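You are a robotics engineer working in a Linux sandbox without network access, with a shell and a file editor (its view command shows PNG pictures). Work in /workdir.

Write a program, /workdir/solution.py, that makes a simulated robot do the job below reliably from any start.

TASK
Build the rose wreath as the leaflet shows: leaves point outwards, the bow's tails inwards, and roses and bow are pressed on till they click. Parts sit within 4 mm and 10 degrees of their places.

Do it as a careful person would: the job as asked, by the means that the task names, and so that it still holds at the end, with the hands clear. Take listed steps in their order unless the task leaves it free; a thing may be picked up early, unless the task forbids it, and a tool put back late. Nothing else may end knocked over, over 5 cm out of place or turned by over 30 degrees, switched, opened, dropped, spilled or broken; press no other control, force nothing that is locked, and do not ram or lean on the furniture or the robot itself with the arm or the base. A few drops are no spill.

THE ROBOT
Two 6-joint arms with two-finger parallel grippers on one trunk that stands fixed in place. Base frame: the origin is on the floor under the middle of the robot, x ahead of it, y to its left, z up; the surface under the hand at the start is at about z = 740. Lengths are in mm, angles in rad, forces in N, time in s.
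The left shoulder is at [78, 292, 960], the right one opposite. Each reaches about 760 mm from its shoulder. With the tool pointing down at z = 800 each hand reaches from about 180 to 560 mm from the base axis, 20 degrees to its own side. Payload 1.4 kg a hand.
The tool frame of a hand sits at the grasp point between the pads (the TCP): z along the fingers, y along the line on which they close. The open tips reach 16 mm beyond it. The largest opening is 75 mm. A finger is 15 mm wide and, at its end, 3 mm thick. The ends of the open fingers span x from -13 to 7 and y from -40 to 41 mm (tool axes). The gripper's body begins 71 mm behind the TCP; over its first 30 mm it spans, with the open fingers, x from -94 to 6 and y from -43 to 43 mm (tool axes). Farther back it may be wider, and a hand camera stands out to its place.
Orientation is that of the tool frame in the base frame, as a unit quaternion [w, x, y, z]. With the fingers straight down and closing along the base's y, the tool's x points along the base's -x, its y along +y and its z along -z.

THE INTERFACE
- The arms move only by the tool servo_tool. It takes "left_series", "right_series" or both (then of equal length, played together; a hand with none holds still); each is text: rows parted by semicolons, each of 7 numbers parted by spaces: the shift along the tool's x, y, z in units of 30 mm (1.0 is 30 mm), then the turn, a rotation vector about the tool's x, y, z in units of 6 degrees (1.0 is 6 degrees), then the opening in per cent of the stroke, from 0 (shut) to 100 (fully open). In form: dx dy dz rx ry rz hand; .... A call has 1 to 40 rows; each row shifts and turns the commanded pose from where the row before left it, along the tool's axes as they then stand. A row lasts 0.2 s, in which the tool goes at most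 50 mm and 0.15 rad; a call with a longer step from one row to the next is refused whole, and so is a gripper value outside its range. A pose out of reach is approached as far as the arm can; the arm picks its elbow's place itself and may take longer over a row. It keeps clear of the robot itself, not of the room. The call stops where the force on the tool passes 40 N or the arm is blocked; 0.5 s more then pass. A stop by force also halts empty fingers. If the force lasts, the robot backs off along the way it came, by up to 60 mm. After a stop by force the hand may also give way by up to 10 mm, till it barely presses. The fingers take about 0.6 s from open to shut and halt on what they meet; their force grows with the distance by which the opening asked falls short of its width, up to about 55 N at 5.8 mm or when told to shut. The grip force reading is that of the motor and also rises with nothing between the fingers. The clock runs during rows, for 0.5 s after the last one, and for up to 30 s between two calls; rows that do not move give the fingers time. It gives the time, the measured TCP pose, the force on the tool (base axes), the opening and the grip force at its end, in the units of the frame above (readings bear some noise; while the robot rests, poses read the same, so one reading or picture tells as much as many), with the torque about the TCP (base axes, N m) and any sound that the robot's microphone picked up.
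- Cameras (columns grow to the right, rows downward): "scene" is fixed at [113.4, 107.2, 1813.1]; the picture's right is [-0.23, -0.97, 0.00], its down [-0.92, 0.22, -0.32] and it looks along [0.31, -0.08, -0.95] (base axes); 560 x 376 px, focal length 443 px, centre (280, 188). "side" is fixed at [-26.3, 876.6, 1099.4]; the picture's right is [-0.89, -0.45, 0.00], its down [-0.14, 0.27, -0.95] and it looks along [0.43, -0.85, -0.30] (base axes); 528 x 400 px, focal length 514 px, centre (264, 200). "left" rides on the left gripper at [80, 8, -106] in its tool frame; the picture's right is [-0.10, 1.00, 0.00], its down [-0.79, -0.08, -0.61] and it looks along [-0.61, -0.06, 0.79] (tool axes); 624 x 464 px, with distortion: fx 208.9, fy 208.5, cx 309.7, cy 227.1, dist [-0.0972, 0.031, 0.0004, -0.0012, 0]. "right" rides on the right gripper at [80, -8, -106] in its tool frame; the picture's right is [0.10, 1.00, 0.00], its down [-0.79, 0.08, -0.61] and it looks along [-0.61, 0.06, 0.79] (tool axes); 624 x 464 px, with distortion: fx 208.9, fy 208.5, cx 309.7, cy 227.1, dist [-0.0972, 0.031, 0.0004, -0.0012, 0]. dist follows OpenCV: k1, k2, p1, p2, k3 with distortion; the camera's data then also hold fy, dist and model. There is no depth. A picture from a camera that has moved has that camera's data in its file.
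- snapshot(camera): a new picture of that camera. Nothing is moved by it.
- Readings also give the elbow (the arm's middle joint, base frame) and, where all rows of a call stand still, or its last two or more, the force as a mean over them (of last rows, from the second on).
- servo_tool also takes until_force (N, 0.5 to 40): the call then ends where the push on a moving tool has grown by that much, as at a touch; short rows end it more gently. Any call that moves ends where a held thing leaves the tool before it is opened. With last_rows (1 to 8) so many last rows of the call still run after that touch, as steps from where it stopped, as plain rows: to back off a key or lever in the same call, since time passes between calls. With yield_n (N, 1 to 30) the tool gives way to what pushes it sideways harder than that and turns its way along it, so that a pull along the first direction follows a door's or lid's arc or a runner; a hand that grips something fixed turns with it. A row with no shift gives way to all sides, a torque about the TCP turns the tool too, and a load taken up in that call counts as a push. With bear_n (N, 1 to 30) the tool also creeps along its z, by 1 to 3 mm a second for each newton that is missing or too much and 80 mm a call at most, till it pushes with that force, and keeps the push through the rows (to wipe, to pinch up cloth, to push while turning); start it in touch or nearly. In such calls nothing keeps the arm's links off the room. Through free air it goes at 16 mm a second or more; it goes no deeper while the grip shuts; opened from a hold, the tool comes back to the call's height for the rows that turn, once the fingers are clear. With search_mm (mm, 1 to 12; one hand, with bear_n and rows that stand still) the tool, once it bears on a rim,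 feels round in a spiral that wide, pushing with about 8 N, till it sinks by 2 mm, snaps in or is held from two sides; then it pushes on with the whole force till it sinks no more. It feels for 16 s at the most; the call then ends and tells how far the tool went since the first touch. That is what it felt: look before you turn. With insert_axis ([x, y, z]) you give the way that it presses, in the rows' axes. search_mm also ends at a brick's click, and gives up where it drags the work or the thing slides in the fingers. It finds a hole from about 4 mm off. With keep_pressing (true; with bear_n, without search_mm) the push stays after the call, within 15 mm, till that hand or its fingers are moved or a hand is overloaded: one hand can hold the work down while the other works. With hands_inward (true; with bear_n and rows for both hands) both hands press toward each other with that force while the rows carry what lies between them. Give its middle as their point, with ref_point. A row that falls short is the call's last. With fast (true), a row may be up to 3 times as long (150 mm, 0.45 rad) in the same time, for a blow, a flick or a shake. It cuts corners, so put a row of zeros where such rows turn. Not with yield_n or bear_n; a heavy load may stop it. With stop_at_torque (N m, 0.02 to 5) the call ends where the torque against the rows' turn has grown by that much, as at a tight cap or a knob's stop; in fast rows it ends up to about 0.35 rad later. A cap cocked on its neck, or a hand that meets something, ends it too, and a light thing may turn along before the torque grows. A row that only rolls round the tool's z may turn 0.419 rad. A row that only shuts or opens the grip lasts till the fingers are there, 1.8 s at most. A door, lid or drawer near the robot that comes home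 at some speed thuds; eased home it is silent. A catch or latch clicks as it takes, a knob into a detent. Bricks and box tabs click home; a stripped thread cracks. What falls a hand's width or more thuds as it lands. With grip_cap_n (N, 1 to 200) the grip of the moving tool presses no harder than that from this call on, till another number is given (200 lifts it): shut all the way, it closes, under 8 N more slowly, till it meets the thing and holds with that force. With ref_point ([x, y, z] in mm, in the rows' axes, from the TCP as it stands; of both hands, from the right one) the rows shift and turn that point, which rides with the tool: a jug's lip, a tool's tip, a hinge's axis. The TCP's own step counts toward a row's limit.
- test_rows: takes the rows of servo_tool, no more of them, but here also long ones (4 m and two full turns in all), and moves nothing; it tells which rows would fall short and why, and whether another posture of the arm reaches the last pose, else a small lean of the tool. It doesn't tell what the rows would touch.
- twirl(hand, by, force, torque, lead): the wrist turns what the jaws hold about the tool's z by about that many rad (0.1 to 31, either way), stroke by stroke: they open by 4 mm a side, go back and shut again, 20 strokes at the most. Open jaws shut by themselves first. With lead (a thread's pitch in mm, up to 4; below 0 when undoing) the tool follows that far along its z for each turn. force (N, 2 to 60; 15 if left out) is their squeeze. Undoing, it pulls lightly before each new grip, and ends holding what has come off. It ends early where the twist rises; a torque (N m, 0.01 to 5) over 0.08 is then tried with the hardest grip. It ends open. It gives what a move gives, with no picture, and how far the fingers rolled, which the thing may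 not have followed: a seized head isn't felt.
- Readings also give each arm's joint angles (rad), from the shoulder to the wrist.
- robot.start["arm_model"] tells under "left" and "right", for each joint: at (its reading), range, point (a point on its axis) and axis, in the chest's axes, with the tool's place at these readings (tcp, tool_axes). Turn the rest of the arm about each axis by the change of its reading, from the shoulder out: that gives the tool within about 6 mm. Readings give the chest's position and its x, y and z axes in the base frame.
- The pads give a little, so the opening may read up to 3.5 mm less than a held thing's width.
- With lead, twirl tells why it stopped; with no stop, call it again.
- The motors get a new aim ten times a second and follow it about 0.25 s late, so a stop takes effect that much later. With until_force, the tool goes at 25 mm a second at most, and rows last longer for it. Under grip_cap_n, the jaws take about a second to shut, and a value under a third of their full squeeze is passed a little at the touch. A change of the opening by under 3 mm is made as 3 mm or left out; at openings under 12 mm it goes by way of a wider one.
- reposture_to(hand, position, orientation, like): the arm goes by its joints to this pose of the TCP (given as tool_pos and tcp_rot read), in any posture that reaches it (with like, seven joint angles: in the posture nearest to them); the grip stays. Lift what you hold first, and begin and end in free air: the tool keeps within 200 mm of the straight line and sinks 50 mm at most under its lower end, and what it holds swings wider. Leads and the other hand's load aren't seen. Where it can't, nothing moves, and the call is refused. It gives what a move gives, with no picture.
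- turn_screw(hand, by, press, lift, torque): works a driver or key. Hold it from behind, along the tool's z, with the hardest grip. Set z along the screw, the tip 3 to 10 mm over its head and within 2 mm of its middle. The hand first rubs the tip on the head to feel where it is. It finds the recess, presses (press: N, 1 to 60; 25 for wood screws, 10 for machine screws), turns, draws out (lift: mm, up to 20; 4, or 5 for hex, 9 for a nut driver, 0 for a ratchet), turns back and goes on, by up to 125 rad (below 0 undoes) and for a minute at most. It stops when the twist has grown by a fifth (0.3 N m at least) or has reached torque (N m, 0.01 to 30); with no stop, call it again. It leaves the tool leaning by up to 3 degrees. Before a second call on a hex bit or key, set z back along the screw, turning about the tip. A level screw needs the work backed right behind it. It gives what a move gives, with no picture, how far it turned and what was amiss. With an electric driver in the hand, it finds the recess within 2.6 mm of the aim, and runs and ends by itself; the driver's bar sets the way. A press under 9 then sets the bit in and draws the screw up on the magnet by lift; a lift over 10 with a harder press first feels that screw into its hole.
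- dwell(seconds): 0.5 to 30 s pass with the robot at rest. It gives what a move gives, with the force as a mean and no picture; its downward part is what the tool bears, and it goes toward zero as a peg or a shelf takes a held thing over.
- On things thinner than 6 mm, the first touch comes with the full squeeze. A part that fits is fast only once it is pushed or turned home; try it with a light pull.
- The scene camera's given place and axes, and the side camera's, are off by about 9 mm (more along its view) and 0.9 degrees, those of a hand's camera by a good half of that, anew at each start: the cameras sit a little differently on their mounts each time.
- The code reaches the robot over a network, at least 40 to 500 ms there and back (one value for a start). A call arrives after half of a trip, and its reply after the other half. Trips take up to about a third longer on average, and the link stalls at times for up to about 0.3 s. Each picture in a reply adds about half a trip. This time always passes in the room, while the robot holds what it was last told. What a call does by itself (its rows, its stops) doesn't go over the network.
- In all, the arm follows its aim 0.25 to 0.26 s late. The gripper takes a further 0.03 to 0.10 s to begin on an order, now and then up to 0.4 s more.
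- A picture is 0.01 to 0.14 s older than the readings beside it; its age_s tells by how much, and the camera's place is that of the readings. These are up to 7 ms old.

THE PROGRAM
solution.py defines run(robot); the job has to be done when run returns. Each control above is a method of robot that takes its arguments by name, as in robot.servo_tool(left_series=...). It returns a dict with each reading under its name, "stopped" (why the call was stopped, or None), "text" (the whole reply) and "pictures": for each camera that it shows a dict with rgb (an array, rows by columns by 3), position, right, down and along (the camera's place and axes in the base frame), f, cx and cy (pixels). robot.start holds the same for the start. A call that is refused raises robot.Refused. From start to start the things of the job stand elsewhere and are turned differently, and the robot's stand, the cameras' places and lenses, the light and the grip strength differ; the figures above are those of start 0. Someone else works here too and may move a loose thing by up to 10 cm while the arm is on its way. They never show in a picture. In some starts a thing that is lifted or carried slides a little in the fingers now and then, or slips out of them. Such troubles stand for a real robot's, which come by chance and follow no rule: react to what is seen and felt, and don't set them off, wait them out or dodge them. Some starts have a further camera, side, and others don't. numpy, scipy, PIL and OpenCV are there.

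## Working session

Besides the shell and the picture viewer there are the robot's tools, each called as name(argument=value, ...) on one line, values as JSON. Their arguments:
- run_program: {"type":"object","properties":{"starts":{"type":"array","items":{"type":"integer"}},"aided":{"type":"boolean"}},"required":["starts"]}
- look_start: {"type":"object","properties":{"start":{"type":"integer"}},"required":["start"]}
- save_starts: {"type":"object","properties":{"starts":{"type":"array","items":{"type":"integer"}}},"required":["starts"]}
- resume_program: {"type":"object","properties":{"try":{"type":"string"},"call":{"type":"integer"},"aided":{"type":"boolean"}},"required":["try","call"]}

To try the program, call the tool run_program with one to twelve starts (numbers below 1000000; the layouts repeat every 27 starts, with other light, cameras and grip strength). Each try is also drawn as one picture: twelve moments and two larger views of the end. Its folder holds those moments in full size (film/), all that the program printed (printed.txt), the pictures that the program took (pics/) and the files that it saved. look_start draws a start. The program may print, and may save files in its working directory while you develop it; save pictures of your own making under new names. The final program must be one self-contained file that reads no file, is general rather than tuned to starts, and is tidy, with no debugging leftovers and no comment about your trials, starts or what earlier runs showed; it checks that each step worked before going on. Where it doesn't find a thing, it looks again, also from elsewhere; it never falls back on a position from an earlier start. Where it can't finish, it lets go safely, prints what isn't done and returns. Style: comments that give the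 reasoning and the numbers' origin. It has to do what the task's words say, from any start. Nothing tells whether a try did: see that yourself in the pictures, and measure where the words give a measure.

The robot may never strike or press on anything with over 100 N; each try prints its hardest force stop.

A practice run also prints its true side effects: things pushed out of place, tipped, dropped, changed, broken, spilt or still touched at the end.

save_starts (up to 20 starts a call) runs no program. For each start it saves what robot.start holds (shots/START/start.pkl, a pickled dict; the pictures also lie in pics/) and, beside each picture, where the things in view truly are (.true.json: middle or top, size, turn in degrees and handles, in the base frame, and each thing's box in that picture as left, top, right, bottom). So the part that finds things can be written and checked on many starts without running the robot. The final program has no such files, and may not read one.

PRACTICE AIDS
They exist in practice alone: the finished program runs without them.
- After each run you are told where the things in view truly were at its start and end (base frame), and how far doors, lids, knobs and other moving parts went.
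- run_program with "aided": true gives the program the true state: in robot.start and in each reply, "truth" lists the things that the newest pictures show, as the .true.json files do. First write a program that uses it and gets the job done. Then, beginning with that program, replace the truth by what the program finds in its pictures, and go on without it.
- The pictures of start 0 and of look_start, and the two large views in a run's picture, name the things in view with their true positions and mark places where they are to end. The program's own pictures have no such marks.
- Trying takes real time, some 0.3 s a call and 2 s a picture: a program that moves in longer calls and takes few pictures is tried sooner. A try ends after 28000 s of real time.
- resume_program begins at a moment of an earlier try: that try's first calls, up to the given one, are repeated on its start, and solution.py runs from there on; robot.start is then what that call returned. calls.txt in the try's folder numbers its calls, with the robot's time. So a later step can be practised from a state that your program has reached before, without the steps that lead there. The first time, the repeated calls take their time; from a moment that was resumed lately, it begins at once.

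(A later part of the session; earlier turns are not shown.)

```bash
cd /workdir; ls; wc -l src/*; cat log.sh lg.sh; ls runs | tail -20
```

```text
arcs.py
ba.py
ba_run.py
build.py
cal1.py
cal2.py
cal3.py
check.py
dev.py
ed.py
exps
final.py
findtest.py
fing.py
fit_leaf.py
fit_rb.py
hard.py
kin0.py
leaves.py
lg.sh
lib.py
log.sh
mkset.py
montage.py
pics
plot.py
pushes.py
r.sh
raw.py
reach.py
reach2.py
rect.py
refind.py
roses.py
runs
seen.py
shapefit.py
shapes0.py
shots
side.py
solution.py
src
src_056
src_057
src_058
src_059
src_old2
src_old3
sset.py
start0
t_.py
tmp
truth.py
v.py
verd.py
views.py
why.py
wit.py
   194 src/a_base.py
   233 src/b_arm.py
   333 src/c_vision.py
   141 src/d_shapes.py
   128 src/e_calib.py
   111 src/f_space.py
   219 src/fa_find.py
   305 src/g_grasps.py
   280 src/h_bench.py
   167 src/i_wreath.py
   218 src/j_fitting.py
   344 src/k_build.py
  2673 total
# log.sh RUN [grep -E pattern] : log without the routine lines
grep -v -E "^ *[0-9]+ +(find|--- cpu|measure|holds|before|width|held 0|settle)" /workdir/runs/$1/log.txt | grep -E "${2:-.}" | cut -c1-${3:-170} | sed -E 's/  +/ /g'
# lg.sh RUN FROM TO [exclude] [width]
awk -v a=$2 -v b=$3 '$1>=a && $1<=b' /workdir/runs/$1/log.txt | grep -vE "find|cpu|settle|\['stops so far: .'\]|${4:-XXX}" | sed -E 's/  +/ /g' | cut -c1-${5:-170}
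058_start50
058_start52
058_start53
058_start69
058_start70
058_start71
058_start75
058_start78
059_start81
059_start82
059_start83
059_start84
059_start85
059_start86
059_start87
059_start89
059_start90
059_start91
059_start92
059_start93
```

```bash
cd /workdir; cat src/k_build.py
```

```text
# ---------------------------------------------------------------- the job

def is_there(guess):
    """Whether a picture bears a guess out, by its edges or else its colours, or shows too little of it to tell."""
    return guess.share > 0.35 or guess.shown.sum() < 40 or cover(guess.shape, guess.views, guess.pivot, 0)(guess.T[None])[0] > 0.6


class Builder:
    """Always works on the leaflet's first unfinished step, one move at a time, from what is known just then."""

    def __init__(self, robot):
        self.bench = Bench(robot)
        self.wreath = Wreath(self.bench)
        self.part = self.origin = None  # the part last handled, and the tool's pose where it was picked up
        self.obstacle = None  # a part that keeps the fingers from another one
        self.mishaps = 0  # with the part that is now in the fingers
        self.step = None  # the leaflet's step that is to be checked once it is done

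    def loose_parts(self):
        return [part for part in self.bench.parts if not part.seat]

    def in_the_way(self, part):
        radius = WREATH_RADIUS if self.wreath.arcs else PLACE_RADIUS
        return part is self.obstacle or distances(part, self.wreath.frame[None, :2, 3])[0] < radius and part.setbacks < 4

    def neighbour(self, part, reach):
        """The nearest loose part, or the next one if that has given trouble."""
        gaps = {each: distances(each, part.middle[None, :2])[0] for each in self.loose_parts() if each is not part}
        return min((each for each in gaps if gaps[each] < reach), key=lambda each: gaps[each] + 30 * each.setbacks, default=None)

    # ---- planning

    def ways(self, part):
        """All the ways to fit a part: the seat, a leaf's low side, and the poses to go through."""
        seats = [seat for seat in self.wreath.seats if seat.kind == part.kind and not seat.part]
        step = next(seats for seats in self.wreath.steps.values() if any(seat.kind == part.kind and not seat.part for seat in seats))
        places = [(seat, self.wreath.place(seat)) for seat in seats if seat in step]
        if part.kind == "looped":  # any heading will do at which the loop lies on the table
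            turned = np.array([places[0][1] @ pose(rot_z(angle * DEG)) for angle in range(0, 360, 15)])
            return [(seats[0], 0, [T]) for T in turned[self.bench.ground.clears(turned, part.shape.sparse, 14, -1)]]
        if part.kind == "leaf":
            tab = pose(None, [0, 0, -TAB])
            return [(seat, side, [T @ pose(leaf_tilt(side)) @ inv(tab), T]) for seat, T in places for side in (-1, 1)]
        return [(seat, 0, [T]) for seat, T in places]

    def planner(self, part, direct):
        bench, middle = self.bench, self.wreath.frame[:3, 3]
        heights, boards = bench.heights(part), bench.calibration.boards
        reserved = Heights(heights.top.copy(), heights.table)
        reserved.top[reserved.within(middle, PLACE_RADIUS + 6)] = TABLE + 50
        # Parts are put down on, between or just behind the boards, where nothing else is kept.
        places = grid(boards[:, 0].mean() + np.arange(-130, 231, 12), np.arange(boards[1, 1] - 110, boards[0, 1] + 110, 12))
        room = np.maximum(reserved.room(places, TABLE), reserved.room(places, BOARD_TOP))
        size = np.ptp(part.shape.sparse[:, :2], axis=0).max() / 2
        costs = np.where(room > min(size + 4, 40), ramp(room, size + 35, size) + np.linalg.norm(places - middle[:2], axis=1) / 400, np.inf)
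        if part is self.obstacle:
            costs[np.linalg.norm(places - part.middle[:2], axis=1) < 100] = np.inf
        spots = []
        while len(spots) < 14 and np.isfinite(costs.min()):
            spots.append([*places[costs.argmin()], costs.min()])
            costs[np.linalg.norm(places - spots[-1][:2], axis=1) < 65] = np.inf
        # Both arms reach the inside of the ring, so an upright part can change hands there.
        if direct and len(self.wreath.arcs) == 4 and part.T[2, 2] > 0.7:
            reserved = Heights(np.where(reserved.within(middle, RING_IN), heights.top, reserved.top), heights.table)
            spots.append([*middle[:2], 1.2])
        spots, ways = np.reshape(spots, (-1, 3)), self.ways(part)
        spots[:, 2] += 1.5 * (cdist(spots[:, :2], np.reshape(part.stops, (-1, 2))) < 45).sum(1)  # lest it goes round in circles
        return ways, Planner(bench.arms, part, np.array([way[2] for way in ways]), direct, heights, reserved, spots)

    # ---- taking and leaving

    def approach(self, arm, part, T):
        """Bring the tool to a pose at a part.  A last picture on the way in corrects both poses; gives it and the tool's."""
        bench = self.bench
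        bench.travel(arm, T @ pose(None, [0, 0, -APPROACH]))
        view = bench.snap(arm)
        guess = Guess(part.shape, part.T, loose(1.5, 0.015), [view.behind(bench.around(part.middle, part))])
        fit([guess], ROUGH)
        say("    before", twist(part.T, guess.T, part.middle)[:3], guess.met.round(), guess.shown.round(), "%.2f" % cover(part.shape, guess.views, part.middle, 0)(guess.T[None])[0])  #DEV
        mark(guess.views, "before", (part.kind, guess.T))  #DEV
        # If it has been found again after a miss, this picture is at fault: a leaf may show edge on, or shine.
        seen, was_missed = is_there(guess), part.missed
        part.missed = not seen and not was_missed
        if part.missed:
            raise Trouble("the %s may have been moved" % NAMES[part.kind])
        if seen:
            T, part.T = guess.T @ inv(part.T) @ T, guess.T
        arm.go(T @ pose(None, [0, 0, -APPROACH / 2]), 2.5, step=10)
        arm.go(T, 1.5, step=6)
        return view, T

    def push(self, part, arm, T, move):
        """Shove a part with shut fingers.  The joints' friction takes a stroke off its line by up to 5 mm;
        so the stroke is first begun in the air, and then aimed against the error that shows there."""
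        arm.opening = 0
        part.pushes, part.fumbles = part.pushes + 1, 0
        over = T @ pose(None, [0, 0, -APPROACH])
        self.bench.travel(arm, shifted(over, -14 * unit(move)))
        trim = arm.stroke(arm.tool, over, 0)
        _, T = self.approach(arm, part, T)
        # The tips brush the table with about 1 N, lest they pass over a blade; a board they would drag along.
        T = shifted(T, -3.5 * UP * (self.bench.ground.under(apply(T, [0, 0, 16]) + np.outer(np.linspace(0, 1, 12), move), 8) < TABLE + 1).all())
        for done in range(3):
            say("    stroke", trim * 1000, (arm.tool - T)[:3, 3] - move * done / 3)  #DEV
            trim = 0.3 * trim + 0.7 * arm.stroke(shifted(T, move * done / 3), shifted(T, move * (done + 1) / 3), trim)
            if not arm.near(shifted(T, move * (done + 1) / 3), 10):  # something holds the fingers up
                break
            mark([self.bench.snap(arm)], "push", (part.kind, part.T))  #DEV
        part.T = shifted(part.T, unit(move) * max((arm.tool - T)[:3, 3] @ unit(move) - 15, 0))
        arm.go(arm.tool @ pose(None, [0, 0, -APPROACH]), step=8)

    def pick(self, arm, part, grasp, T):
        bench, grasps = self.bench, grasps_of(part.kind)
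        arm.opening = grasps.needs[grasp] / 0.75
        view, T = self.approach(arm, part, T)
        self.origin, lay = T, part.T
        miss = (inv(arm.tool) @ T)[:3, 3] * [1, 0, 1]  # the closing fingers take out the rest
        arm.hold = arm.anchor = shifted(inv(grasps.held[grasp].astype(float)), miss)
        arm.load, arm.grasp, self.mishaps = part, grasp, 0
        if np.linalg.norm(miss) < 5:  # else it would be held by its very edge, and fall
            arm.grip(0)
        say("    width", arm.width, grasps.widths[grasp], (inv(T) @ arm.tool)[:3, 3], miss)  #DEV
        if arm.opening == 0 and abs(arm.width + 1 - grasps.widths[grasp]) < 5:  # the pads give a little
            if not slotted(part.shape, part.T) or self.draw_out(arm, view):
                arm.go(bench.raised(arm, arm.tool, T[2, 3] + 30), step=8)
                held = held_pose(arm, [bench.snap(arm)])
                if is_there(held):
                    arm.hold = arm.anchor = inv(arm.tool) @ held.T
                if is_there(held) or arm.width > 1.5 and not grasps.fits[grasp]:  # held by one blade, a leaf may show edge on
                    part.fumbles = 0
                    return
                arm.go(shifted(T, UP), step=6)
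        part.failed.add((arm.side, grasps.grip[grasp]))
        part.fumbles += 1
        self.release(arm)
        part.T = lay
        raise Trouble("the %s was not gripped well" % NAMES[part.kind])

    def draw_out(self, arm, before):
        """Draw a leaf out of a slot.  It leans there as far as it can, so it is set upright first: jammed, it would lift the board."""
        leaf, boards = arm.tool @ arm.hold, self.bench.calibration.boards
        board = lying(boards[np.linalg.norm(boards[:, :2] - leaf[:2, 3], axis=1).argmin()])

        def in_place(view):
            guess = Guess(BOARD, board, loose(0.7, 0.003), [view.behind(self.bench.things())], trust=on_top)
            fit([guess], (2, 2))
            return guess.share

        for lean in (0, 0), (0, -2.5), (2.5, 0), (-2.5, 0), (0, 2.5):
            R = rot_z(heading_of(leaf)) @ rot(np.r_[lean, 0] * DEG)
            upright = pose(R, apply(leaf, -TAB / 2 * UP) + R @ (TAB / 2 * UP)) @ inv(arm.hold)
            arm.go(upright, step=2, touching=True)
            arm.go(shifted(upright, (TAB + 3) * UP), step=2, touching=True)
            shares = in_place(before), in_place(self.bench.snap(arm))
            say("    drawn out", shares)  #DEV
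            if shares[1] > 0.65 * shares[0] - 0.1:
                return True
            arm.go(upright, step=2, touching=True)
        return False

    def release(self, arm):
        part = arm.load
        part.T = arm.tool @ arm.hold
        if arm.opening == 0:
            arm.grip(max(grasps_of(part.kind).needs[arm.grasp], arm.width + 10))
        arm.load = None
        arm.go(arm.tool @ pose(None, [0, 0, -APPROACH]), step=8)

    def put_down(self, arm, T):
        self.bench.travel(arm, self.bench.raised(arm, T, T[2, 3] + 20))
        arm.go(shifted(T, 5 * UP), 2.5, step=8)
        arm.go(T, step=3, touching=True)
        self.release(arm)

    def fetch(self, kind, seats):
        """Choose a part, one that is in the way if there is any, look at it closely and pick it up."""
        wreath, parts = self.wreath, self.loose_parts()
        parts = [part for part in parts if part.kind != kind and self.in_the_way(part)] or [part for part in parts if part.kind == kind]
        if not parts:
            self.part = None
            self.bench.hunt()
            if any(part.kind == kind for part in self.loose_parts()):
                return
            if kind in self.bench.lost:  # it may be half hidden by a neighbour, where it was last seen
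                self.obstacle = self.neighbour(self.bench.lost[kind], 60)
                self.bench.parts.append(self.bench.lost.pop(kind))
            raise Trouble("no %s is found" % NAMES[kind])
        # The farthest part goes first, while there are the most seats to choose from.
        part = self.part = min(parts, key=lambda part: (part is not self.obstacle, part.setbacks // 2, part is not self.part, not self.in_the_way(part),
                                                        -np.linalg.norm(part.middle - wreath.frame[:3, 3])))
        say("FETCH", part.kind, part.middle, "tilt %.0f" % (tilt_of(part.T) / DEG))  #DEV
        near = [seat for seat in seats if seat.kind == part.kind and kind in ("plain", "leaf")
                and np.linalg.norm(apply(wreath.place(seat), part.shape.middle) - part.middle) < 40]
        views = self.bench.inspect(part, [wreath.place(seat) for seat in near])
        for seat in near:  # after a mishap it may be in its place all the same
            with contextlib.suppress(Trouble):
                if wreath.confirm(seat, part, views):
                    return wreath.fill(seat, part)
        planner = self.planner(part, part.kind == kind)[1]
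        cost, arm, grasp, T = planner.plan()
        # A part easily slips from an awkward grasp, so it is rather pushed to where it can be taken well.
        hopeless = arm is None or planner.easiest >= AWKWARD and (arm.side, planner.grasps.grip[grasp]) in part.failed
        hopeless |= part.fumbles >= 2
        poor = hopeless or planner.easiest >= AWKWARD and planner.grasps.costs[grasp] >= 4
        if poor and not slotted(part.shape, part.T) and part.pushes < 2 + hopeless * (1 + part.setbacks):
            outlook, *push = planner.push()
            say("  push %.1f" % outlook, "instead of %.1f" % cost, *([push[0].side, apply(push[1], [0, 0, 16]), push[2], push[1][:3, 2]] if push[0] else []))  #DEV
            if outlook < (np.inf if hopeless else 11):
                return self.push(part, *push)
        if arm is None:
            self.obstacle = self.neighbour(part, 110)
            raise Trouble("no grasp for the %s" % NAMES[part.kind])
        say("  plan %.1f" % cost, arm.side, "grip", grasps_of(part.kind).grip[grasp], "cost %.1f" % grasps_of(part.kind).costs[grasp], "lean %.0f" % (180 - tilt_of(T) / DEG), "room %.2f" % arm.room(T), "at", part.middle)  #DEV
        self.pick(arm, part, grasp, T)

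    def bring(self, arm, kind):
        """Fit the held part if it is due and can be fitted as it is held; else put it down where it can be taken better."""
        part, wreath = arm.load, self.wreath
        ways, planner = self.planner(part, part.kind == kind and self.mishaps < 2)
        cost, _, T, number = planner.deliver(arm, np.array([arm.grasp]), inv(arm.hold)[None], np.zeros(1))
        say("  BRING %.1f" % cost, "seat", None if number is None else (ways[number][0].quarter, ways[number][1]), *([] if T is None else [T[:3, 3], "lean %.0f" % (180 - tilt_of(T) / DEG), "room %.2f" % arm.room(T)]))  #DEV
        if not np.isfinite(cost) or self.mishaps > 3:
            self.put_down(arm, shifted(self.origin, UP))
            raise Trouble("no place for the %s" % NAMES[part.kind])
        self.obstacle = None
        if number is None:
            part.setbacks += 0.5
            part.stops.append(apply(T @ arm.hold, part.shape.middle)[:2])
            if planner.grasps.costs[arm.grasp] >= AWKWARD:  # if it falls as it lay, something else is tried
                part.failed.add((arm.side, planner.grasps.grip[arm.grasp]))
            return self.put_down(arm, T)
        seat, side, _ = ways[number]
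        if kind == "looped":
            wreath.site = T @ arm.hold
            self.put_down(arm, T)
            self.bench.inspect(part)
            if not wreath.holds(seat, part.T):
                raise Trouble("the looped arc does not lie flat in its place")
            return wreath.fill(seat, part)
        fitting = Fitting(wreath, arm, seat)
        part.failed.add((arm.side, grasps_of(kind).grip[arm.grasp]))  # only matters if it has to be taken again
        if kind == "plain":
            fitting.join_arc()
        elif kind == "leaf":
            fitting.plant_leaf(side)
        else:
            fitting.press_on(T @ arm.hold)
        part.T = fitting.now
        wreath.fill(seat, part)
        self.release(arm)
        self.check(seat, fitting.views())

    def check(self, seat, views):
        """Make sure of a seat.  A part that is not seen in it from any side is taken again, unless it has clicked on or carries others."""
        wreath, part = self.wreath, seat.part
        if wreath.confirm(seat, part, views) or any(wreath.confirm(seat, part, self.bench.close_views(part.middle, count)) for count in (2, 3)):
            return
        if seat.kind in ("plain", "leaf") and not any(each.host is part for each in self.bench.parts):
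            self.part = part
            wreath.empty(seat)
            raise Trouble("the %s does not sit in its place" % NAMES[seat.kind])
        print("In doubt: the %s on quarter %d." % (NAMES[seat.kind], seat.quarter))

    # ---- the whole

    def review(self):
        """Look the whole wreath over, since fitting one part may have disturbed another."""
        self.step = None
        for quarter, arc in self.wreath.arcs.items():
            views = self.bench.close_views(arc.middle)
            for seat in self.wreath.seats:
                if seat.quarter == quarter and seat.part and seat.kind != "looped":
                    self.check(seat, views)

    def recover(self):
        """Open a hand that has lost its part; that part is looked for below it."""
        for arm in self.bench.arms:
            if arm.dropped and arm.load:
                part, T = arm.load, arm.tool @ arm.hold
                part.T = resting(part.shape, T[None, :3, :3], apply(T, part.shape.middle)[None, :2], self.bench.ground)[0]
                arm.load = None
                arm.grip(min(grasps_of(part.kind).needs[arm.grasp], 75))
                self.bench.inspect(part)
            arm.dropped = False

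    def advance(self):
        """Make one move; tells whether there is more to do."""
        wreath = self.wreath
        self.recover()
        if self.step and self.step not in wreath.undone():
            self.review()
        if not wreath.undone():
            return False
        seats = [seat for seat in wreath.steps[wreath.undone()[0]] if not seat.part]
        holding = [arm for arm in self.bench.arms if arm.load]
        if holding:
            self.step = wreath.undone()[0] if wreath.arcs else None
            self.bring(holding[0], seats[0].kind)
        else:
            if not wreath.arcs:
                wreath.choose_site()
            self.fetch(seats[0].kind, seats)
        return True

    def survey(self):
        self.bench.recount(self.bench.calibrate())
        for _ in range(2):
            if self.bench.missing():
                self.bench.hunt()

    def build(self):
        setbacks = 0
        while setbacks < 60 and not (self.part and self.part.setbacks > 16):
            checkpoint(self)  #DEV
            try:
                if not self.advance():
                    return
            except Trouble as trouble:
                print("Setback:", trouble)
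                say("SETBACK", trouble)  #DEV
                setbacks, self.mishaps = setbacks + (1 if self.part else 10), self.mishaps + 1
                if self.part:
                    self.part.setbacks += 1

    def finish(self):
        """Let go of any part where it came from, and take both hands away."""
        for arm in self.bench.arms:
            with contextlib.suppress(Trouble):
                if arm.load:
                    self.put_down(arm, shifted(self.origin, UP))
        for arm in self.bench.arms:
            with contextlib.suppress(Trouble):
                self.bench.park(arm)
        print("Not done: " + ", ".join(self.wreath.undone()) + "." if self.wreath.undone() else "The wreath is built.")


def run(robot):
    builder = Builder(robot)
    try:
        builder.survey()
        builder.build()
    except (Trouble, robot.Refused) as trouble:
        print("Stopped:", trouble)
    builder.finish()
```

```bash
cd /workdir; cat src/h_bench.py src/i_wreath.py
```

```text
# ---------------------------------------------------------------- the bench: moving about and looking

class Part:
    """One of the sixteen parts; once it sits on an arc, its pose follows that arc's."""

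    def __init__(self, kind, T):
        self.kind, self.shape, self.host, self.local = kind, SHAPES[kind], None, T
        self.seat, self.setbacks, self.pushes = None, 0, 0
        self.fumbles = 0  # failed attempts to take it up from where it lies
        self.failed = set()  # the arms and grips with which it could not be fitted
        self.stops = []  # the places where it has been put down
        self.missed = False  # whether the last picture on the way to it failed to show it

    @property
    def T(self):
        return self.local if self.host is None else self.host.T @ self.local

    @T.setter
    def T(self, T):
        self.local = T if self.host is None else inv(self.host.T) @ T

    @property
    def middle(self):
        return apply(self.T, self.shape.middle)


class Bench:
    """Both arms, and what is known of the table and the things on it."""

    def __init__(self, robot):
        self.robot = robot
        self.arms = [Arm(robot, "left"), Arm(robot, "right")]
        self.parts, self.ground, self.calibration, self.scene_pose = [], Heights(), None, None
        self.lost = {}  # for each kind, the last part that was not where it had been
        self.tints = {}  # for each camera, the colours of the table and of the boards

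    def other(self, arm):
        return self.arms[arm is self.arms[0]]

    def nearest_arm(self, point):
        return min(self.arms, key=lambda arm: np.linalg.norm(arm.kin.foot - point[:2]))

    def things(self, *skipped):
        skipped += tuple(arm.load for arm in self.arms)
        return [(part.shape, part.T) for part in self.parts if part not in skipped]

    def around(self, point, *skipped, radius=190):
        return [(shape, T) for shape, T in self.things(*skipped) if np.linalg.norm(apply(T, shape.middle) - point) < radius]

    def heights(self, *skipped):
        return self.ground.including(self.things(*skipped))

    def airspace(self):
        """The heights for moving about: a part, 33 mm high, may lie anywhere, since things get moved unseen."""
        return Heights(np.maximum(self.heights().top, np.minimum(self.ground.top, BOARD_TOP) + 33))

    # ---- moving

    def route(self, arm, goal, heights, balls=None):
        """A free way to a pose, as legs of postures; if there is no direct one, the arm draws in on the way."""
        direct = self.hop(arm, arm.tool, goal, heights, balls)
        for turn in (0, 0.6, -0.6) if direct is None else ():
            hub = pose(rot_z(turn) @ TOOL_DOWN, [*arm.kin.foot + 230 * rot_z(turn)[:2, 0], 930])
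            second = self.hop(arm, hub, goal, heights, balls)
            first = second and self.hop(arm, arm.tool, hub, heights, balls)
            if first:
                return first + second
        return direct

    def hop(self, arm, start, goal, heights, balls):
        """The lowest free way between two poses: up, across with the joints turning evenly, and down."""
        seat, width = arm.seat(), max(arm.width, arm.opening * 0.75)
        least = min(-0.04, arm.room(start) - 0.01, arm.room(goal) - 0.01)
        low, high = sorted((start[2, 3], goal[2, 3]))
        for level in (low, high, *(high + rise for rise in (12, 25, 40, 60, 90, 130, 190))):
            first, last = (self.raised(arm, T, level) for T in (start, goal))
            ends = arm.kin.inverse(inv(seat) @ np.array([first, last]))
            if not arm.kin.reaches(ends[1]):
                continue
            count = int(np.abs((ends[1] - ends[0]) * [1, 1, 1, 0.8, 0.6, 0.6]).max() / 0.04) + 1
            swept = np.array([seat @ arm.kin.forward(q) for q in np.linspace(*ends, 2 * (count // 2) + 3)])
            even = swept.copy()
            even[:, 2, 3] = np.linspace(first[2, 3], last[2, 3], len(even))
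            for across in (even, swept):
                # The tool strays by about a centimetre on the move; the ends may lie closer than that beside something tall.
                free = heights.free(across, width, 12, 7)
                if level > high + 30:
                    close = np.linalg.norm(across[:, None, :3, 3] - across[[0, -1], :3, 3], axis=2).min(1) < 40
                    free[close] = heights.free(across[close], width, -4, 7)
                if arm.room(across).min() > least and free.all() and (not arm.load or heights.clears(across @ arm.hold, arm.load.shape.sparse, 14, 8).all()):
                    legs = [(start, first, line(start, first, 25)), (first, last, across[2::2]), (last, goal, line(last, goal, 25))]
                    legs = [arm.posture(leg) for A, B, leg in legs if gap(A, B)[0] + 100 * gap(A, B)[1] > 1]
                    berth = balls and min(30, apart(arm_balls(arm, arm.q), balls) - 12)
                    if not balls or all(apart(arm_balls(arm, q), balls) > berth for leg in legs for q in leg):
                        return legs
        return None

    def raised(self, arm, T, level):
        """A pose lifted to a level; an arm that is nearly stretched out draws in as it rises."""
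        rise, inward = max(0, level - T[2, 3]), unit(np.r_[arm.kin.foot - T[:2, 3], 0])
        options = np.array([shifted(T, rise * (UP + share * inward)) for share in (0, 0.25, 0.5, 0.8)])
        return options[np.minimum(arm.room(options), min(0, arm.room(T) - 0.01)).argmax()]

    def back_off(self, arm, heights, balls):
        """Rise out of a tight place, away from the other arm."""
        options = [line(arm.tool, shifted(arm.tool, 45.0 * way), 15) for way in grid([-2, -1, 0, 1, 2], [-2, -1, 0, 1, 2], [1, 2])]
        gaps = [min(apart(arm_balls(arm, q), balls) for q in arm.posture(path[2::2]))
                if arm.room(path[-1]) > 0 and heights.free(path[2:], arm.width).all() else -np.inf for path in options]
        if max(gaps) > min(30, apart(arm_balls(arm, arm.q), balls)):
            arm.go(options[np.argmax(gaps)][-1], step=20)

    def travel(self, arm, goal):
        """Bring an arm to a pose; the other one first makes way, unless it holds a part."""
        other, heights = self.other(arm), self.airspace()
        if not other.load and goal is not arm.parking:
            with contextlib.suppress(Trouble):
                self.park(other)
        balls = arm_balls(other, other.q)
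        legs = self.route(arm, goal, heights, balls)
        if legs is None:
            self.back_off(arm, heights, balls)
            legs = self.route(arm, goal, heights, balls)
        if legs is None:
            raise Trouble("no free way for the %s arm" % arm.side)
        for leg in legs:
            arm.follow(leg, rest=1)

    def park(self, arm):
        other = self.other(arm)
        if gap(arm.tool, arm.parking)[0] > 40:
            if not other.load and self.route(arm, arm.parking, self.airspace(), arm_balls(other, other.q)) is None:
                self.travel(other, other.parking)
            self.travel(arm, arm.parking)

    # ---- looking

    def snap(self, arm, learn=False):
        """A picture by a hand's camera; the boards' edges in it can refine the calibration."""
        reply = self.robot.snapshot(camera=arm.side)
        picture = reply["pictures"][arm.side]
        arm.note(camera_pose(picture) @ inv(arm.mount))
        view = View(picture, arm.camera(arm.q, arm.slack)[0], *self.tints.get(arm.side, ()))
        view.arm, view.q, view.slack, view.width = arm, arm.q, arm.slack, arm.width
        view = view.behind([(hand_shape(round(each.width)), each.tool) for each in self.arms])
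        if learn:
            self.calibration.measure(view.behind(self.things()))
            self.calibration.solve(1)
            view.T = arm.camera(arm.q, arm.slack)[0]
        note(self, view, reply)  #DEV
        return view

    def overview(self):
        """A picture by the scene camera, with both arms out of its way."""
        for arm in self.arms:
            self.park(arm)
        return View(self.robot.snapshot(camera="scene")["pictures"]["scene"], self.scene_pose, *self.tints.get("scene", ()))

    def viewpoints(self, arm, targets, distances, wish, heights, ahead):
        """Free poses from which the camera sees some points, the best first.

        wish gives the cost of each direction to look from, and ahead the postures that the other arm is going to take."""
        target, other, sightlines = targets.mean(0), self.other(arm), self.heights()
        R = leaning(arm, target, grid(np.arange(-0.5, 1.3, 0.2), np.arange(-0.9, 0.91, 0.3), np.arange(-1.8, 1.9, 0.36)))
        # The fingers hide the lower half of the picture; these directions lie in the upper one.
        sights = [distance * unit(np.array([a, b, 1.0])) for distance in distances for a in (-0.3, -0.12) for b in (-0.5, 0, 0.5)]
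        T = np.concatenate([stack(R, target - R @ (arm.eye[:3, 3] + sight)) for sight in sights])
        T = T[arm.room(T) > 0.06]
        T = T[heights.free(T, 75, 20, 12)]
        if not len(T):
            return
        eyes, postures = (T @ arm.eye)[:, :3, 3], arm.posture(T)
        rays = targets[:, None] + (eyes[:, None] - targets)[:, :, None] * np.linspace(0.2, 1, 12)[:, None]
        blocked = rays[..., 2] < sightlines.under(rays, 4)
        balls = arm_balls(other, other.q)
        if other.load:  # the balls are made smaller, as what they hold has gaps
            blocked |= (np.linalg.norm(rays[..., None, :] - balls[0][1:], axis=-1) < 0.75 * balls[1][1:]).any(-1)
        hidden = blocked.any(2).mean(1)
        costs = wish(unit(eyes - target)) + np.linalg.norm(eyes - target, axis=1) / 250 + 0.08 * np.abs(postures - arm.q).max(1) + 4 * hidden
        claimed = [np.concatenate(column) for column in zip(balls, *(arm_balls(other, q) for q in ahead))]
        for i in np.argsort(costs):
            if hidden[i] < 0.65 and (not other.load or apart(arm_balls(arm, postures[i]), claimed) > 28):
                self.last = costs[i], hidden[i], np.linalg.norm(eyes[i] - target), unit(eyes[i] - target)  #DEV
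                yield T[i]

    def stand(self, targets, wish, arms, distances=(165, 215, 290), ahead=()):
        """Bring the first of some arms that can see some points to its viewpoint, and give that arm."""
        heights = self.airspace()
        for arm in arms:
            other = self.other(arm)
            for T in itertools.islice(self.viewpoints(arm, np.reshape(targets, (-1, 3)), distances, wish, heights, ahead), 0, 24, 4):
                if self.route(arm, T, heights, other.load and arm_balls(other, other.q)) is not None:
                    self.travel(arm, T)
                    return arm
        raise Trouble("no viewpoint")

    def close_views(self, point, count=2, earlier=()):
        """Pictures of a point from steeply above, and then from other sides.

        A leaf may show edge on in the first two; the later ones are by either arm, and never quite the same twice."""
        arm, views = self.nearest_arm(point), list(earlier)
        for number in range(len(views), len(views) + count):
            had = unit(np.reshape([view.T[:3, 3] - point for view in views], (-1, 3)))
            height, weight = (0.9, 3) if number == 0 else (0.65, 1) if number == 1 else (RANDOM.uniform(0.35, 0.8), 3)
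            wish = lambda ways: 3 * np.maximum(ways @ had.T - 0.6, 0).sum(1) + weight * np.abs(ways[:, 2] - height)
            arms = [self.other(arm), arm] if number > 1 and RANDOM.random() < 0.5 else [arm, self.other(arm)]
            views.append(self.snap(self.stand(point, wish, arms), learn=True))
        return views[len(earlier):]

    # ---- getting to know the table

    def calibrate(self):
        """Find the two boards from above, learn the arms' errors from pictures of them, and map the table."""
        for arm in self.arms:
            arm.swing(arm.parking)
        scene, turns = self.overview(), np.arange(-24, 25, 2) * DEG
        first = find_board(scene, (280, -560), (620, 680), turns)[1]
        sides = ((-620, first[1] - 380), (first[1] + 380, 740))  # the gap between the boards is wider than the wreath
        second = max((find_board(scene, (280, low), (620, high), turns) for low, high in sides if low < high), key=lambda found: found[0])[1]
        boards = sorted((first, second), key=lambda place: -place[1])
        self.calibration, views = Calibration(self.arms, boards), []
        for arm, own in zip(self.arms, boards):
            for between_boards, distance, roll, out, side in Calibration.POSTURES:
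                target = np.r_[np.mean(boards, 0)[:2] if between_boards else own[:2], TABLE]
                R = leaning(arm, target, grid(out + np.arange(0, 0.8, 0.1), [side * arm.sign], [roll * arm.sign]))
                T = stack(R, target - R @ (arm.eye[:3, 3] + distance * np.array([-0.2, 0, 0.98])))
                for reachable in T[arm.room(T) > 0.1][:1]:
                    arm.swing(reachable)
                    views.append(self.snap(arm))
            arm.swing(arm.parking)
            views.append(self.snap(arm))
        self.calibration.start(views)
        boards = self.calibration.boards
        guesses = [Guess(BOARD, lying(place), loose(1e-3, 1e-5), [scene], trust=on_top) for place in boards]
        fit(guesses, (12, 8, 5, 3, 2, 2), [loose(12, 0.016)])
        scene.T = self.scene_pose = guesses[0].views[0].T
        points = np.vstack([apply(lying(place, BOARD_TOP), at_height(grid(*[np.arange(-100, 101, 8)] * 2), 0)) for place in boards])
        for name, own in (("scene", [scene]), *((arm.side, [view for view in views if view.arm is arm]) for arm in self.arms)):
            board = np.median(np.concatenate([view.board_tints(points) for view in own]))
            self.tints[name] = np.median([view.wood for view in own], 0), board
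            for view in own:
                view.board = board
        self.ground = map_table([scene] + views, boards)
        for arm in self.arms:  # no picture shows the table under a parked hand, but there is room, as the hand is there
            under = self.ground.within(arm.parking[:3, 3], 200)
            self.ground.top[under] = np.minimum(self.ground.top, np.maximum(Heights().top, arm.parking[2, 3] - 60))[under]
        return [scene] + views

    def missing(self):
        return [kind for kind, count in STOCK.items() for _ in range(count - sum(part.kind == kind for part in self.parts))]

    def recount(self, views):
        """Find missing parts in some pictures; whatever is doubtful in them gets a closer look."""
        find_parts(views, self.ground, self.things, self.missing, self.close_views, lambda kind, T: self.parts.append(Part(kind, T)))

    def hunt(self):
        """Look all over the table for missing parts."""
        views, boards = [self.overview()], self.calibration.boards
        for y in np.linspace(boards[0, 1] + 130, boards[1, 1] - 190, 4):
            for x in boards[:, 0].mean() + np.array([-130, 170]):
                point = np.array([x, y, BOARD_TOP]) + np.r_[RANDOM.uniform(-30, 30, 2), 0]
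                with contextlib.suppress(Trouble):
                    views.append(self.snap(self.stand(point, lambda ways: 3 - 3 * ways[:, 2], [self.nearest_arm(point)], (270, 330)), learn=True))
        self.recount(views)

    def inspect(self, part, hints=()):
        """Measure a loose part's pose from near by, and give the pictures; if it is not there any more, look for it."""
        views = self.close_views(part.middle)
        for last in (False, True):
            near = [view.behind(self.around(part.middle, part)) for view in views]
            quality, _, T = search([part.kind], part.middle, 25 if last else 12, near, self.heights(part), [part.T, *hints])
            mark(views, "look %.2f" % quality, (part.kind, T))  #DEV
            if quality > (FOUND if last else SURE):
                part.T = T
                return views
            if not last:
                views += self.close_views(part.middle, 2, views)
        self.parts.remove(part)
        self.lost[part.kind] = part
        self.recount(views)
        raise Trouble("the %s is not where it was" % NAMES[part.kind])
# ---------------------------------------------------------------- the wreath

# The leaves' tips reach to 133 mm from the ring's middle; more is cleared, as the ring slides while it is built.
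WREATH_RADIUS, PLACE_RADIUS = 135.0, 146.0
# The middles of the dovetail (towards the quarter before) and of the socket (towards the next one), on an arc.
# A joint can be pulled 2 mm apart; they coincide when it is half way.
JOINTS = {way: pose(rot_z(45 * way * DEG), [*polar(RING_MID, 45 * way, 0.5 * way - 6), 0]) for way in (-1, 1)}
JOINT_PLAY = loose([0.4, 0.7, 0.3], [0.01, 0.01, 0.02])


class Seat:
    """Where one part belongs: its quarter of the ring, counted anticlockwise from the loop, and its pose on that arc."""

    def __init__(self, kind, quarter, radius=None, degrees=0.0):
        self.kind, self.quarter, self.degrees, self.part = kind, quarter, degrees, None
        self.local = np.eye(4) if radius is None else pose(rot_z(degrees * DEG), [*polar(radius, degrees), RING_TOP])


def leaflet():
    """The leaflet's steps.  A leaf's x points outwards; so does the bow's, which turns its tails inwards."""
    plain = (1, 2, 3)
    return {"the looped arc": [Seat("looped", 0)],
            "the two side arcs": [Seat("plain", 1), Seat("plain", 3)],
            "the last arc": [Seat("plain", 2)],
            "the five leaves": [Seat("leaf", 0, SLOT_RADIUS, angle) for angle in SLOTS["looped"]]
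            + [Seat("leaf", quarter, SLOT_RADIUS) for quarter in plain],
            "the orange roses": [Seat("orange", quarter, RING_MID, PEGS["plain"][0]) for quarter in plain],
            "the white roses": [Seat("white", quarter, RING_MID, PEGS["plain"][1]) for quarter in plain],
            "the bow": [Seat("bow", 0, RING_MID)]}


def flattened(T):
    return lying([*T[:2, 3], heading_of(T)])


def sharp_edged(points):
    """On a dressed arc, the petals' outline is less exact than the rest."""
    return np.where(points[:, 2] > PEG_TOP + 0.1, 0.3, 1)


def distances(part, places):
    """How near a part comes to each of some places on the table."""
    return np.linalg.norm(apply(part.T, part.shape.sparse)[:, None, :2] - places, axis=2).min(0)


class Wreath:
    """What has been built so far, and where it lies."""

    def __init__(self, bench):
        self.bench, self.steps, self.site = bench, leaflet(), None
        self.seats = sum(self.steps.values(), [])

    @property
    def arcs(self):
        return {seat.quarter: seat.part for seat in self.seats if seat.part and seat.kind in ARCS}

    @property
    def frame(self):
        return self.arcs[0].T if self.arcs else self.site

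    def undone(self):
        return [name for name, seats in self.steps.items() if not all(seat.part for seat in seats)]

    def neighbours(self, quarter):
        return {way: self.arcs[(quarter + way) % 4] for way in (-1, 1) if (quarter + way) % 4 in self.arcs}

    def place(self, seat):
        """A seat's pose; that of an arc follows from its neighbours."""
        if seat.kind not in ARCS and seat.quarter in self.arcs:
            return self.arcs[seat.quarter].T @ seat.local
        options = [arc.T @ JOINTS[-way] @ inv(JOINTS[way]) for way, arc in self.neighbours(seat.quarter).items()]
        options = options or [self.frame @ pose(rot_z(seat.quarter * np.pi / 2))]
        return between(options[0], options[-1], 0.5) @ seat.local

    def holds(self, seat, T):
        """Whether a part with this pose sits in a seat, with some of the allowed 4 mm and 10 degrees to spare."""
        middle, place = pose(None, SHAPES[seat.kind].middle), self.place(seat)
        say("    holds", seat.kind, seat.quarter, (inv(place @ middle) @ T @ middle)[:3, 3], rotvec((inv(place) @ T)[:3, :3]) / DEG)  #DEV
        if seat.kind in ARCS:
            # The looped arc may lie anywhere near the place that was chosen, and an arc can swing by 3 degrees in a joint.
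            joints = [gap(T @ JOINTS[way], arc.T @ JOINTS[-way]) for way, arc in self.neighbours(seat.quarter).items()]
            flat = tilt_of(T) < 3 * DEG and abs((T @ middle)[2, 3] - TABLE - middle[2, 3]) < 3.2
            return flat and gap(T, place)[0] < 12 and all(distance < 3.2 and angle < 5 * DEG for distance, angle in joints)
        distance, angle = gap(T @ middle, place @ middle)
        return distance < 3.2 and (tilt_of(T) if seat.kind in ROSES else angle) < 8 * DEG

    def fill(self, seat, part):
        T = part.T
        seat.part, part.seat, part.host = part, seat, None if seat.kind in ARCS else self.arcs[seat.quarter]
        part.T = flattened(T) if seat.kind in ARCS else T

    def empty(self, seat):
        part, T = seat.part, seat.part.T
        seat.part = part.seat = part.host = None
        part.T = T

    def choose_site(self):
        """A place between the boards, well within both arms' reach, from which few parts have to be cleared away."""
        boards = self.bench.calibration.boards
        places = grid(np.arange(350, boards[:, 0].mean() + 70, 6), np.arange(boards[1, 1], boards[0, 1], 6))
        # An arm serves all seats well from up to 440 mm, and not at all from 500 mm; a finger at the ring's outside needs 119 mm.
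        stretches = np.sort(np.maximum(cdist(places, [arm.kin.foot for arm in self.bench.arms]) - 430, 0), 1)
        costs = stretches @ [0.2, 0.04] + 0.5 * np.maximum(119 - self.bench.ground.room(places, TABLE), 0)
        for part in self.bench.parts:
            costs += (part.kind != "looped") * (distances(part, places) < PLACE_RADIUS) * (1 + 2 * part.setbacks)
        self.site = lying([*places[costs.argmin()], 0])

    def fit_ring(self, views, part, T, spread, reaches, expected):
        """Fit a part and the arcs together; gives the part's guess, the arcs' poses and the share of their outline that is found.

        The last camera is taken as exact, so that everything comes out as that arm reckons, whatever its small errors."""
        bench, middle = self.bench, self.frame[:3, 3]
        arcs = {quarter: arc for quarter, arc in self.arcs.items() if arc is not part}
        roses = [seat for seat in self.seats if seat.kind in ROSES and seat.part not in (None, part)]
        views = [view.behind(bench.around(middle, part, *arcs.values(), *(seat.part for seat in roses), radius=240)) for view in views]
        ring = [(dressed(arc.kind, tuple((seat.kind, seat.degrees) for seat in roses if seat.quarter == quarter)), arc.T) for quarter, arc in arcs.items()]
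        # One arc on another makes no edge to go by.
        hiding = ring if part.kind in ARCS else [(seat.part.shape, seat.part.T) for seat in roses]
        guesses = [Guess(part.shape, T, spread, [view.behind(hiding) for view in views], expected=expected)]
        for number, (shape, known) in enumerate(ring):
            others = [view.behind([(part.shape, T)] + ring[:number] + ring[number + 1:]) for view in views]
            guesses.append(Guess(shape, flattened(known), loose([4, 4, 1.5], [0.005, 0.005, 0.04]), others, middle, sharp_edged))
        numbers = {quarter: number + 1 for number, quarter in enumerate(arcs)}
        ties = [(numbers[k], numbers[(k + 1) % 4], JOINTS[1], JOINTS[-1], JOINT_PLAY) for k in numbers if (k + 1) % 4 in numbers]
        fit(guesses, reaches, [loose(2, 0.004)] * (len(views) - 1) + [loose(0.01, 1e-5)], ties)
        share = sum(guess.met.sum() for guess in guesses[1:]) / max(sum(guess.shown.sum() for guess in guesses[1:]), 10) if arcs else 1
        moved = [twist(arc.T, guess.T, arc.middle)[[0, 1, 2]].round(1) for arc, guess in zip(arcs.values(), guesses[1:])]  #DEV
        say("    measure", (twist(T, guesses[0].T, apply(T, part.shape.middle)) / ([1] * 3 + [DEG] * 3)), guesses[0].met.round(), guesses[0].shown.round(), "ring %.2f" % share, *moved)  #DEV
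        mark(guesses[0].views, "measure", (part.kind, guesses[0].T), *[(arc.kind, guess.T) for arc, guess in zip(arcs.values(), guesses[1:])])  #DEV
        return guesses[0], {arc: guess.T for arc, guess in zip(arcs.values(), guesses[1:])}, share

    def shift(self, poses, move=np.eye(4)):
        for arc, T in poses.items():
            arc.T = move @ T

    def measure(self, views, part, T, spread, reaches, expected=None):
        """Measure a part against the ring, and bring the ring up to date, also where it has slid as a whole."""
        best, known = self.fit_ring(views, part, T, spread, reaches, expected), {arc: arc.T for arc in self.arcs.values()}
        if best[2] < 0.5:
            for move in self.slides([view.behind([(part.shape, T)]) for view in views]):
                self.shift(known, move)
                best = max(best, self.fit_ring(views, part, T, spread, ROUGH, expected), key=lambda fitted: fitted[2])
            self.shift(known)
        if best[2] < 0.4:
            raise Trouble("the wreath is not seen")
        self.shift(best[1])
        return best[0]

    def slides(self, views):
        """Moves that the wreath may have made, going by its colours; these tell little of its turn."""
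        middle, best, spread = self.frame[:3, 3], np.zeros((1, 3)), np.array([50, 50, 0.2])
        for blur in (8, 5, 3, 1.5, 0):
            trials = best[RANDOM.integers(len(best), size=1500)] + RANDOM.normal(size=(1500, 3)) * spread
            R = Rotation.from_rotvec(np.outer(trials[:, 2], UP)).as_matrix()
            moves = stack(R, middle - R @ middle + trials * [1, 1, 0])
            scores = sum(cover(seat.part.shape, views, middle, blur)(moves @ seat.part.T) for seat in self.seats if seat.part)
            best, spread = trials[np.argsort(0.2 * np.abs(trials[:, 2]) - scores)[:10]], spread / 2.5
        return [nudge(np.eye(4), np.r_[best[0, :2], 0, 0, 0, best[0, 2] + turn * DEG], middle) for turn in (0, -5, 5, -10, 10)]

    def confirm(self, seat, part, views):
        """Whether some pictures show a part in a seat; the first fit may only serve to find the ring."""
        for _ in range(2):
            guess = self.measure(views, part, self.place(seat), loose(2, 0.06), ROUGH)
            if guess.best_share > 0.35 and self.holds(seat, guess.T):
                part.T = flattened(guess.T) if part.kind in ARCS else guess.T
                return True
        return False
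```

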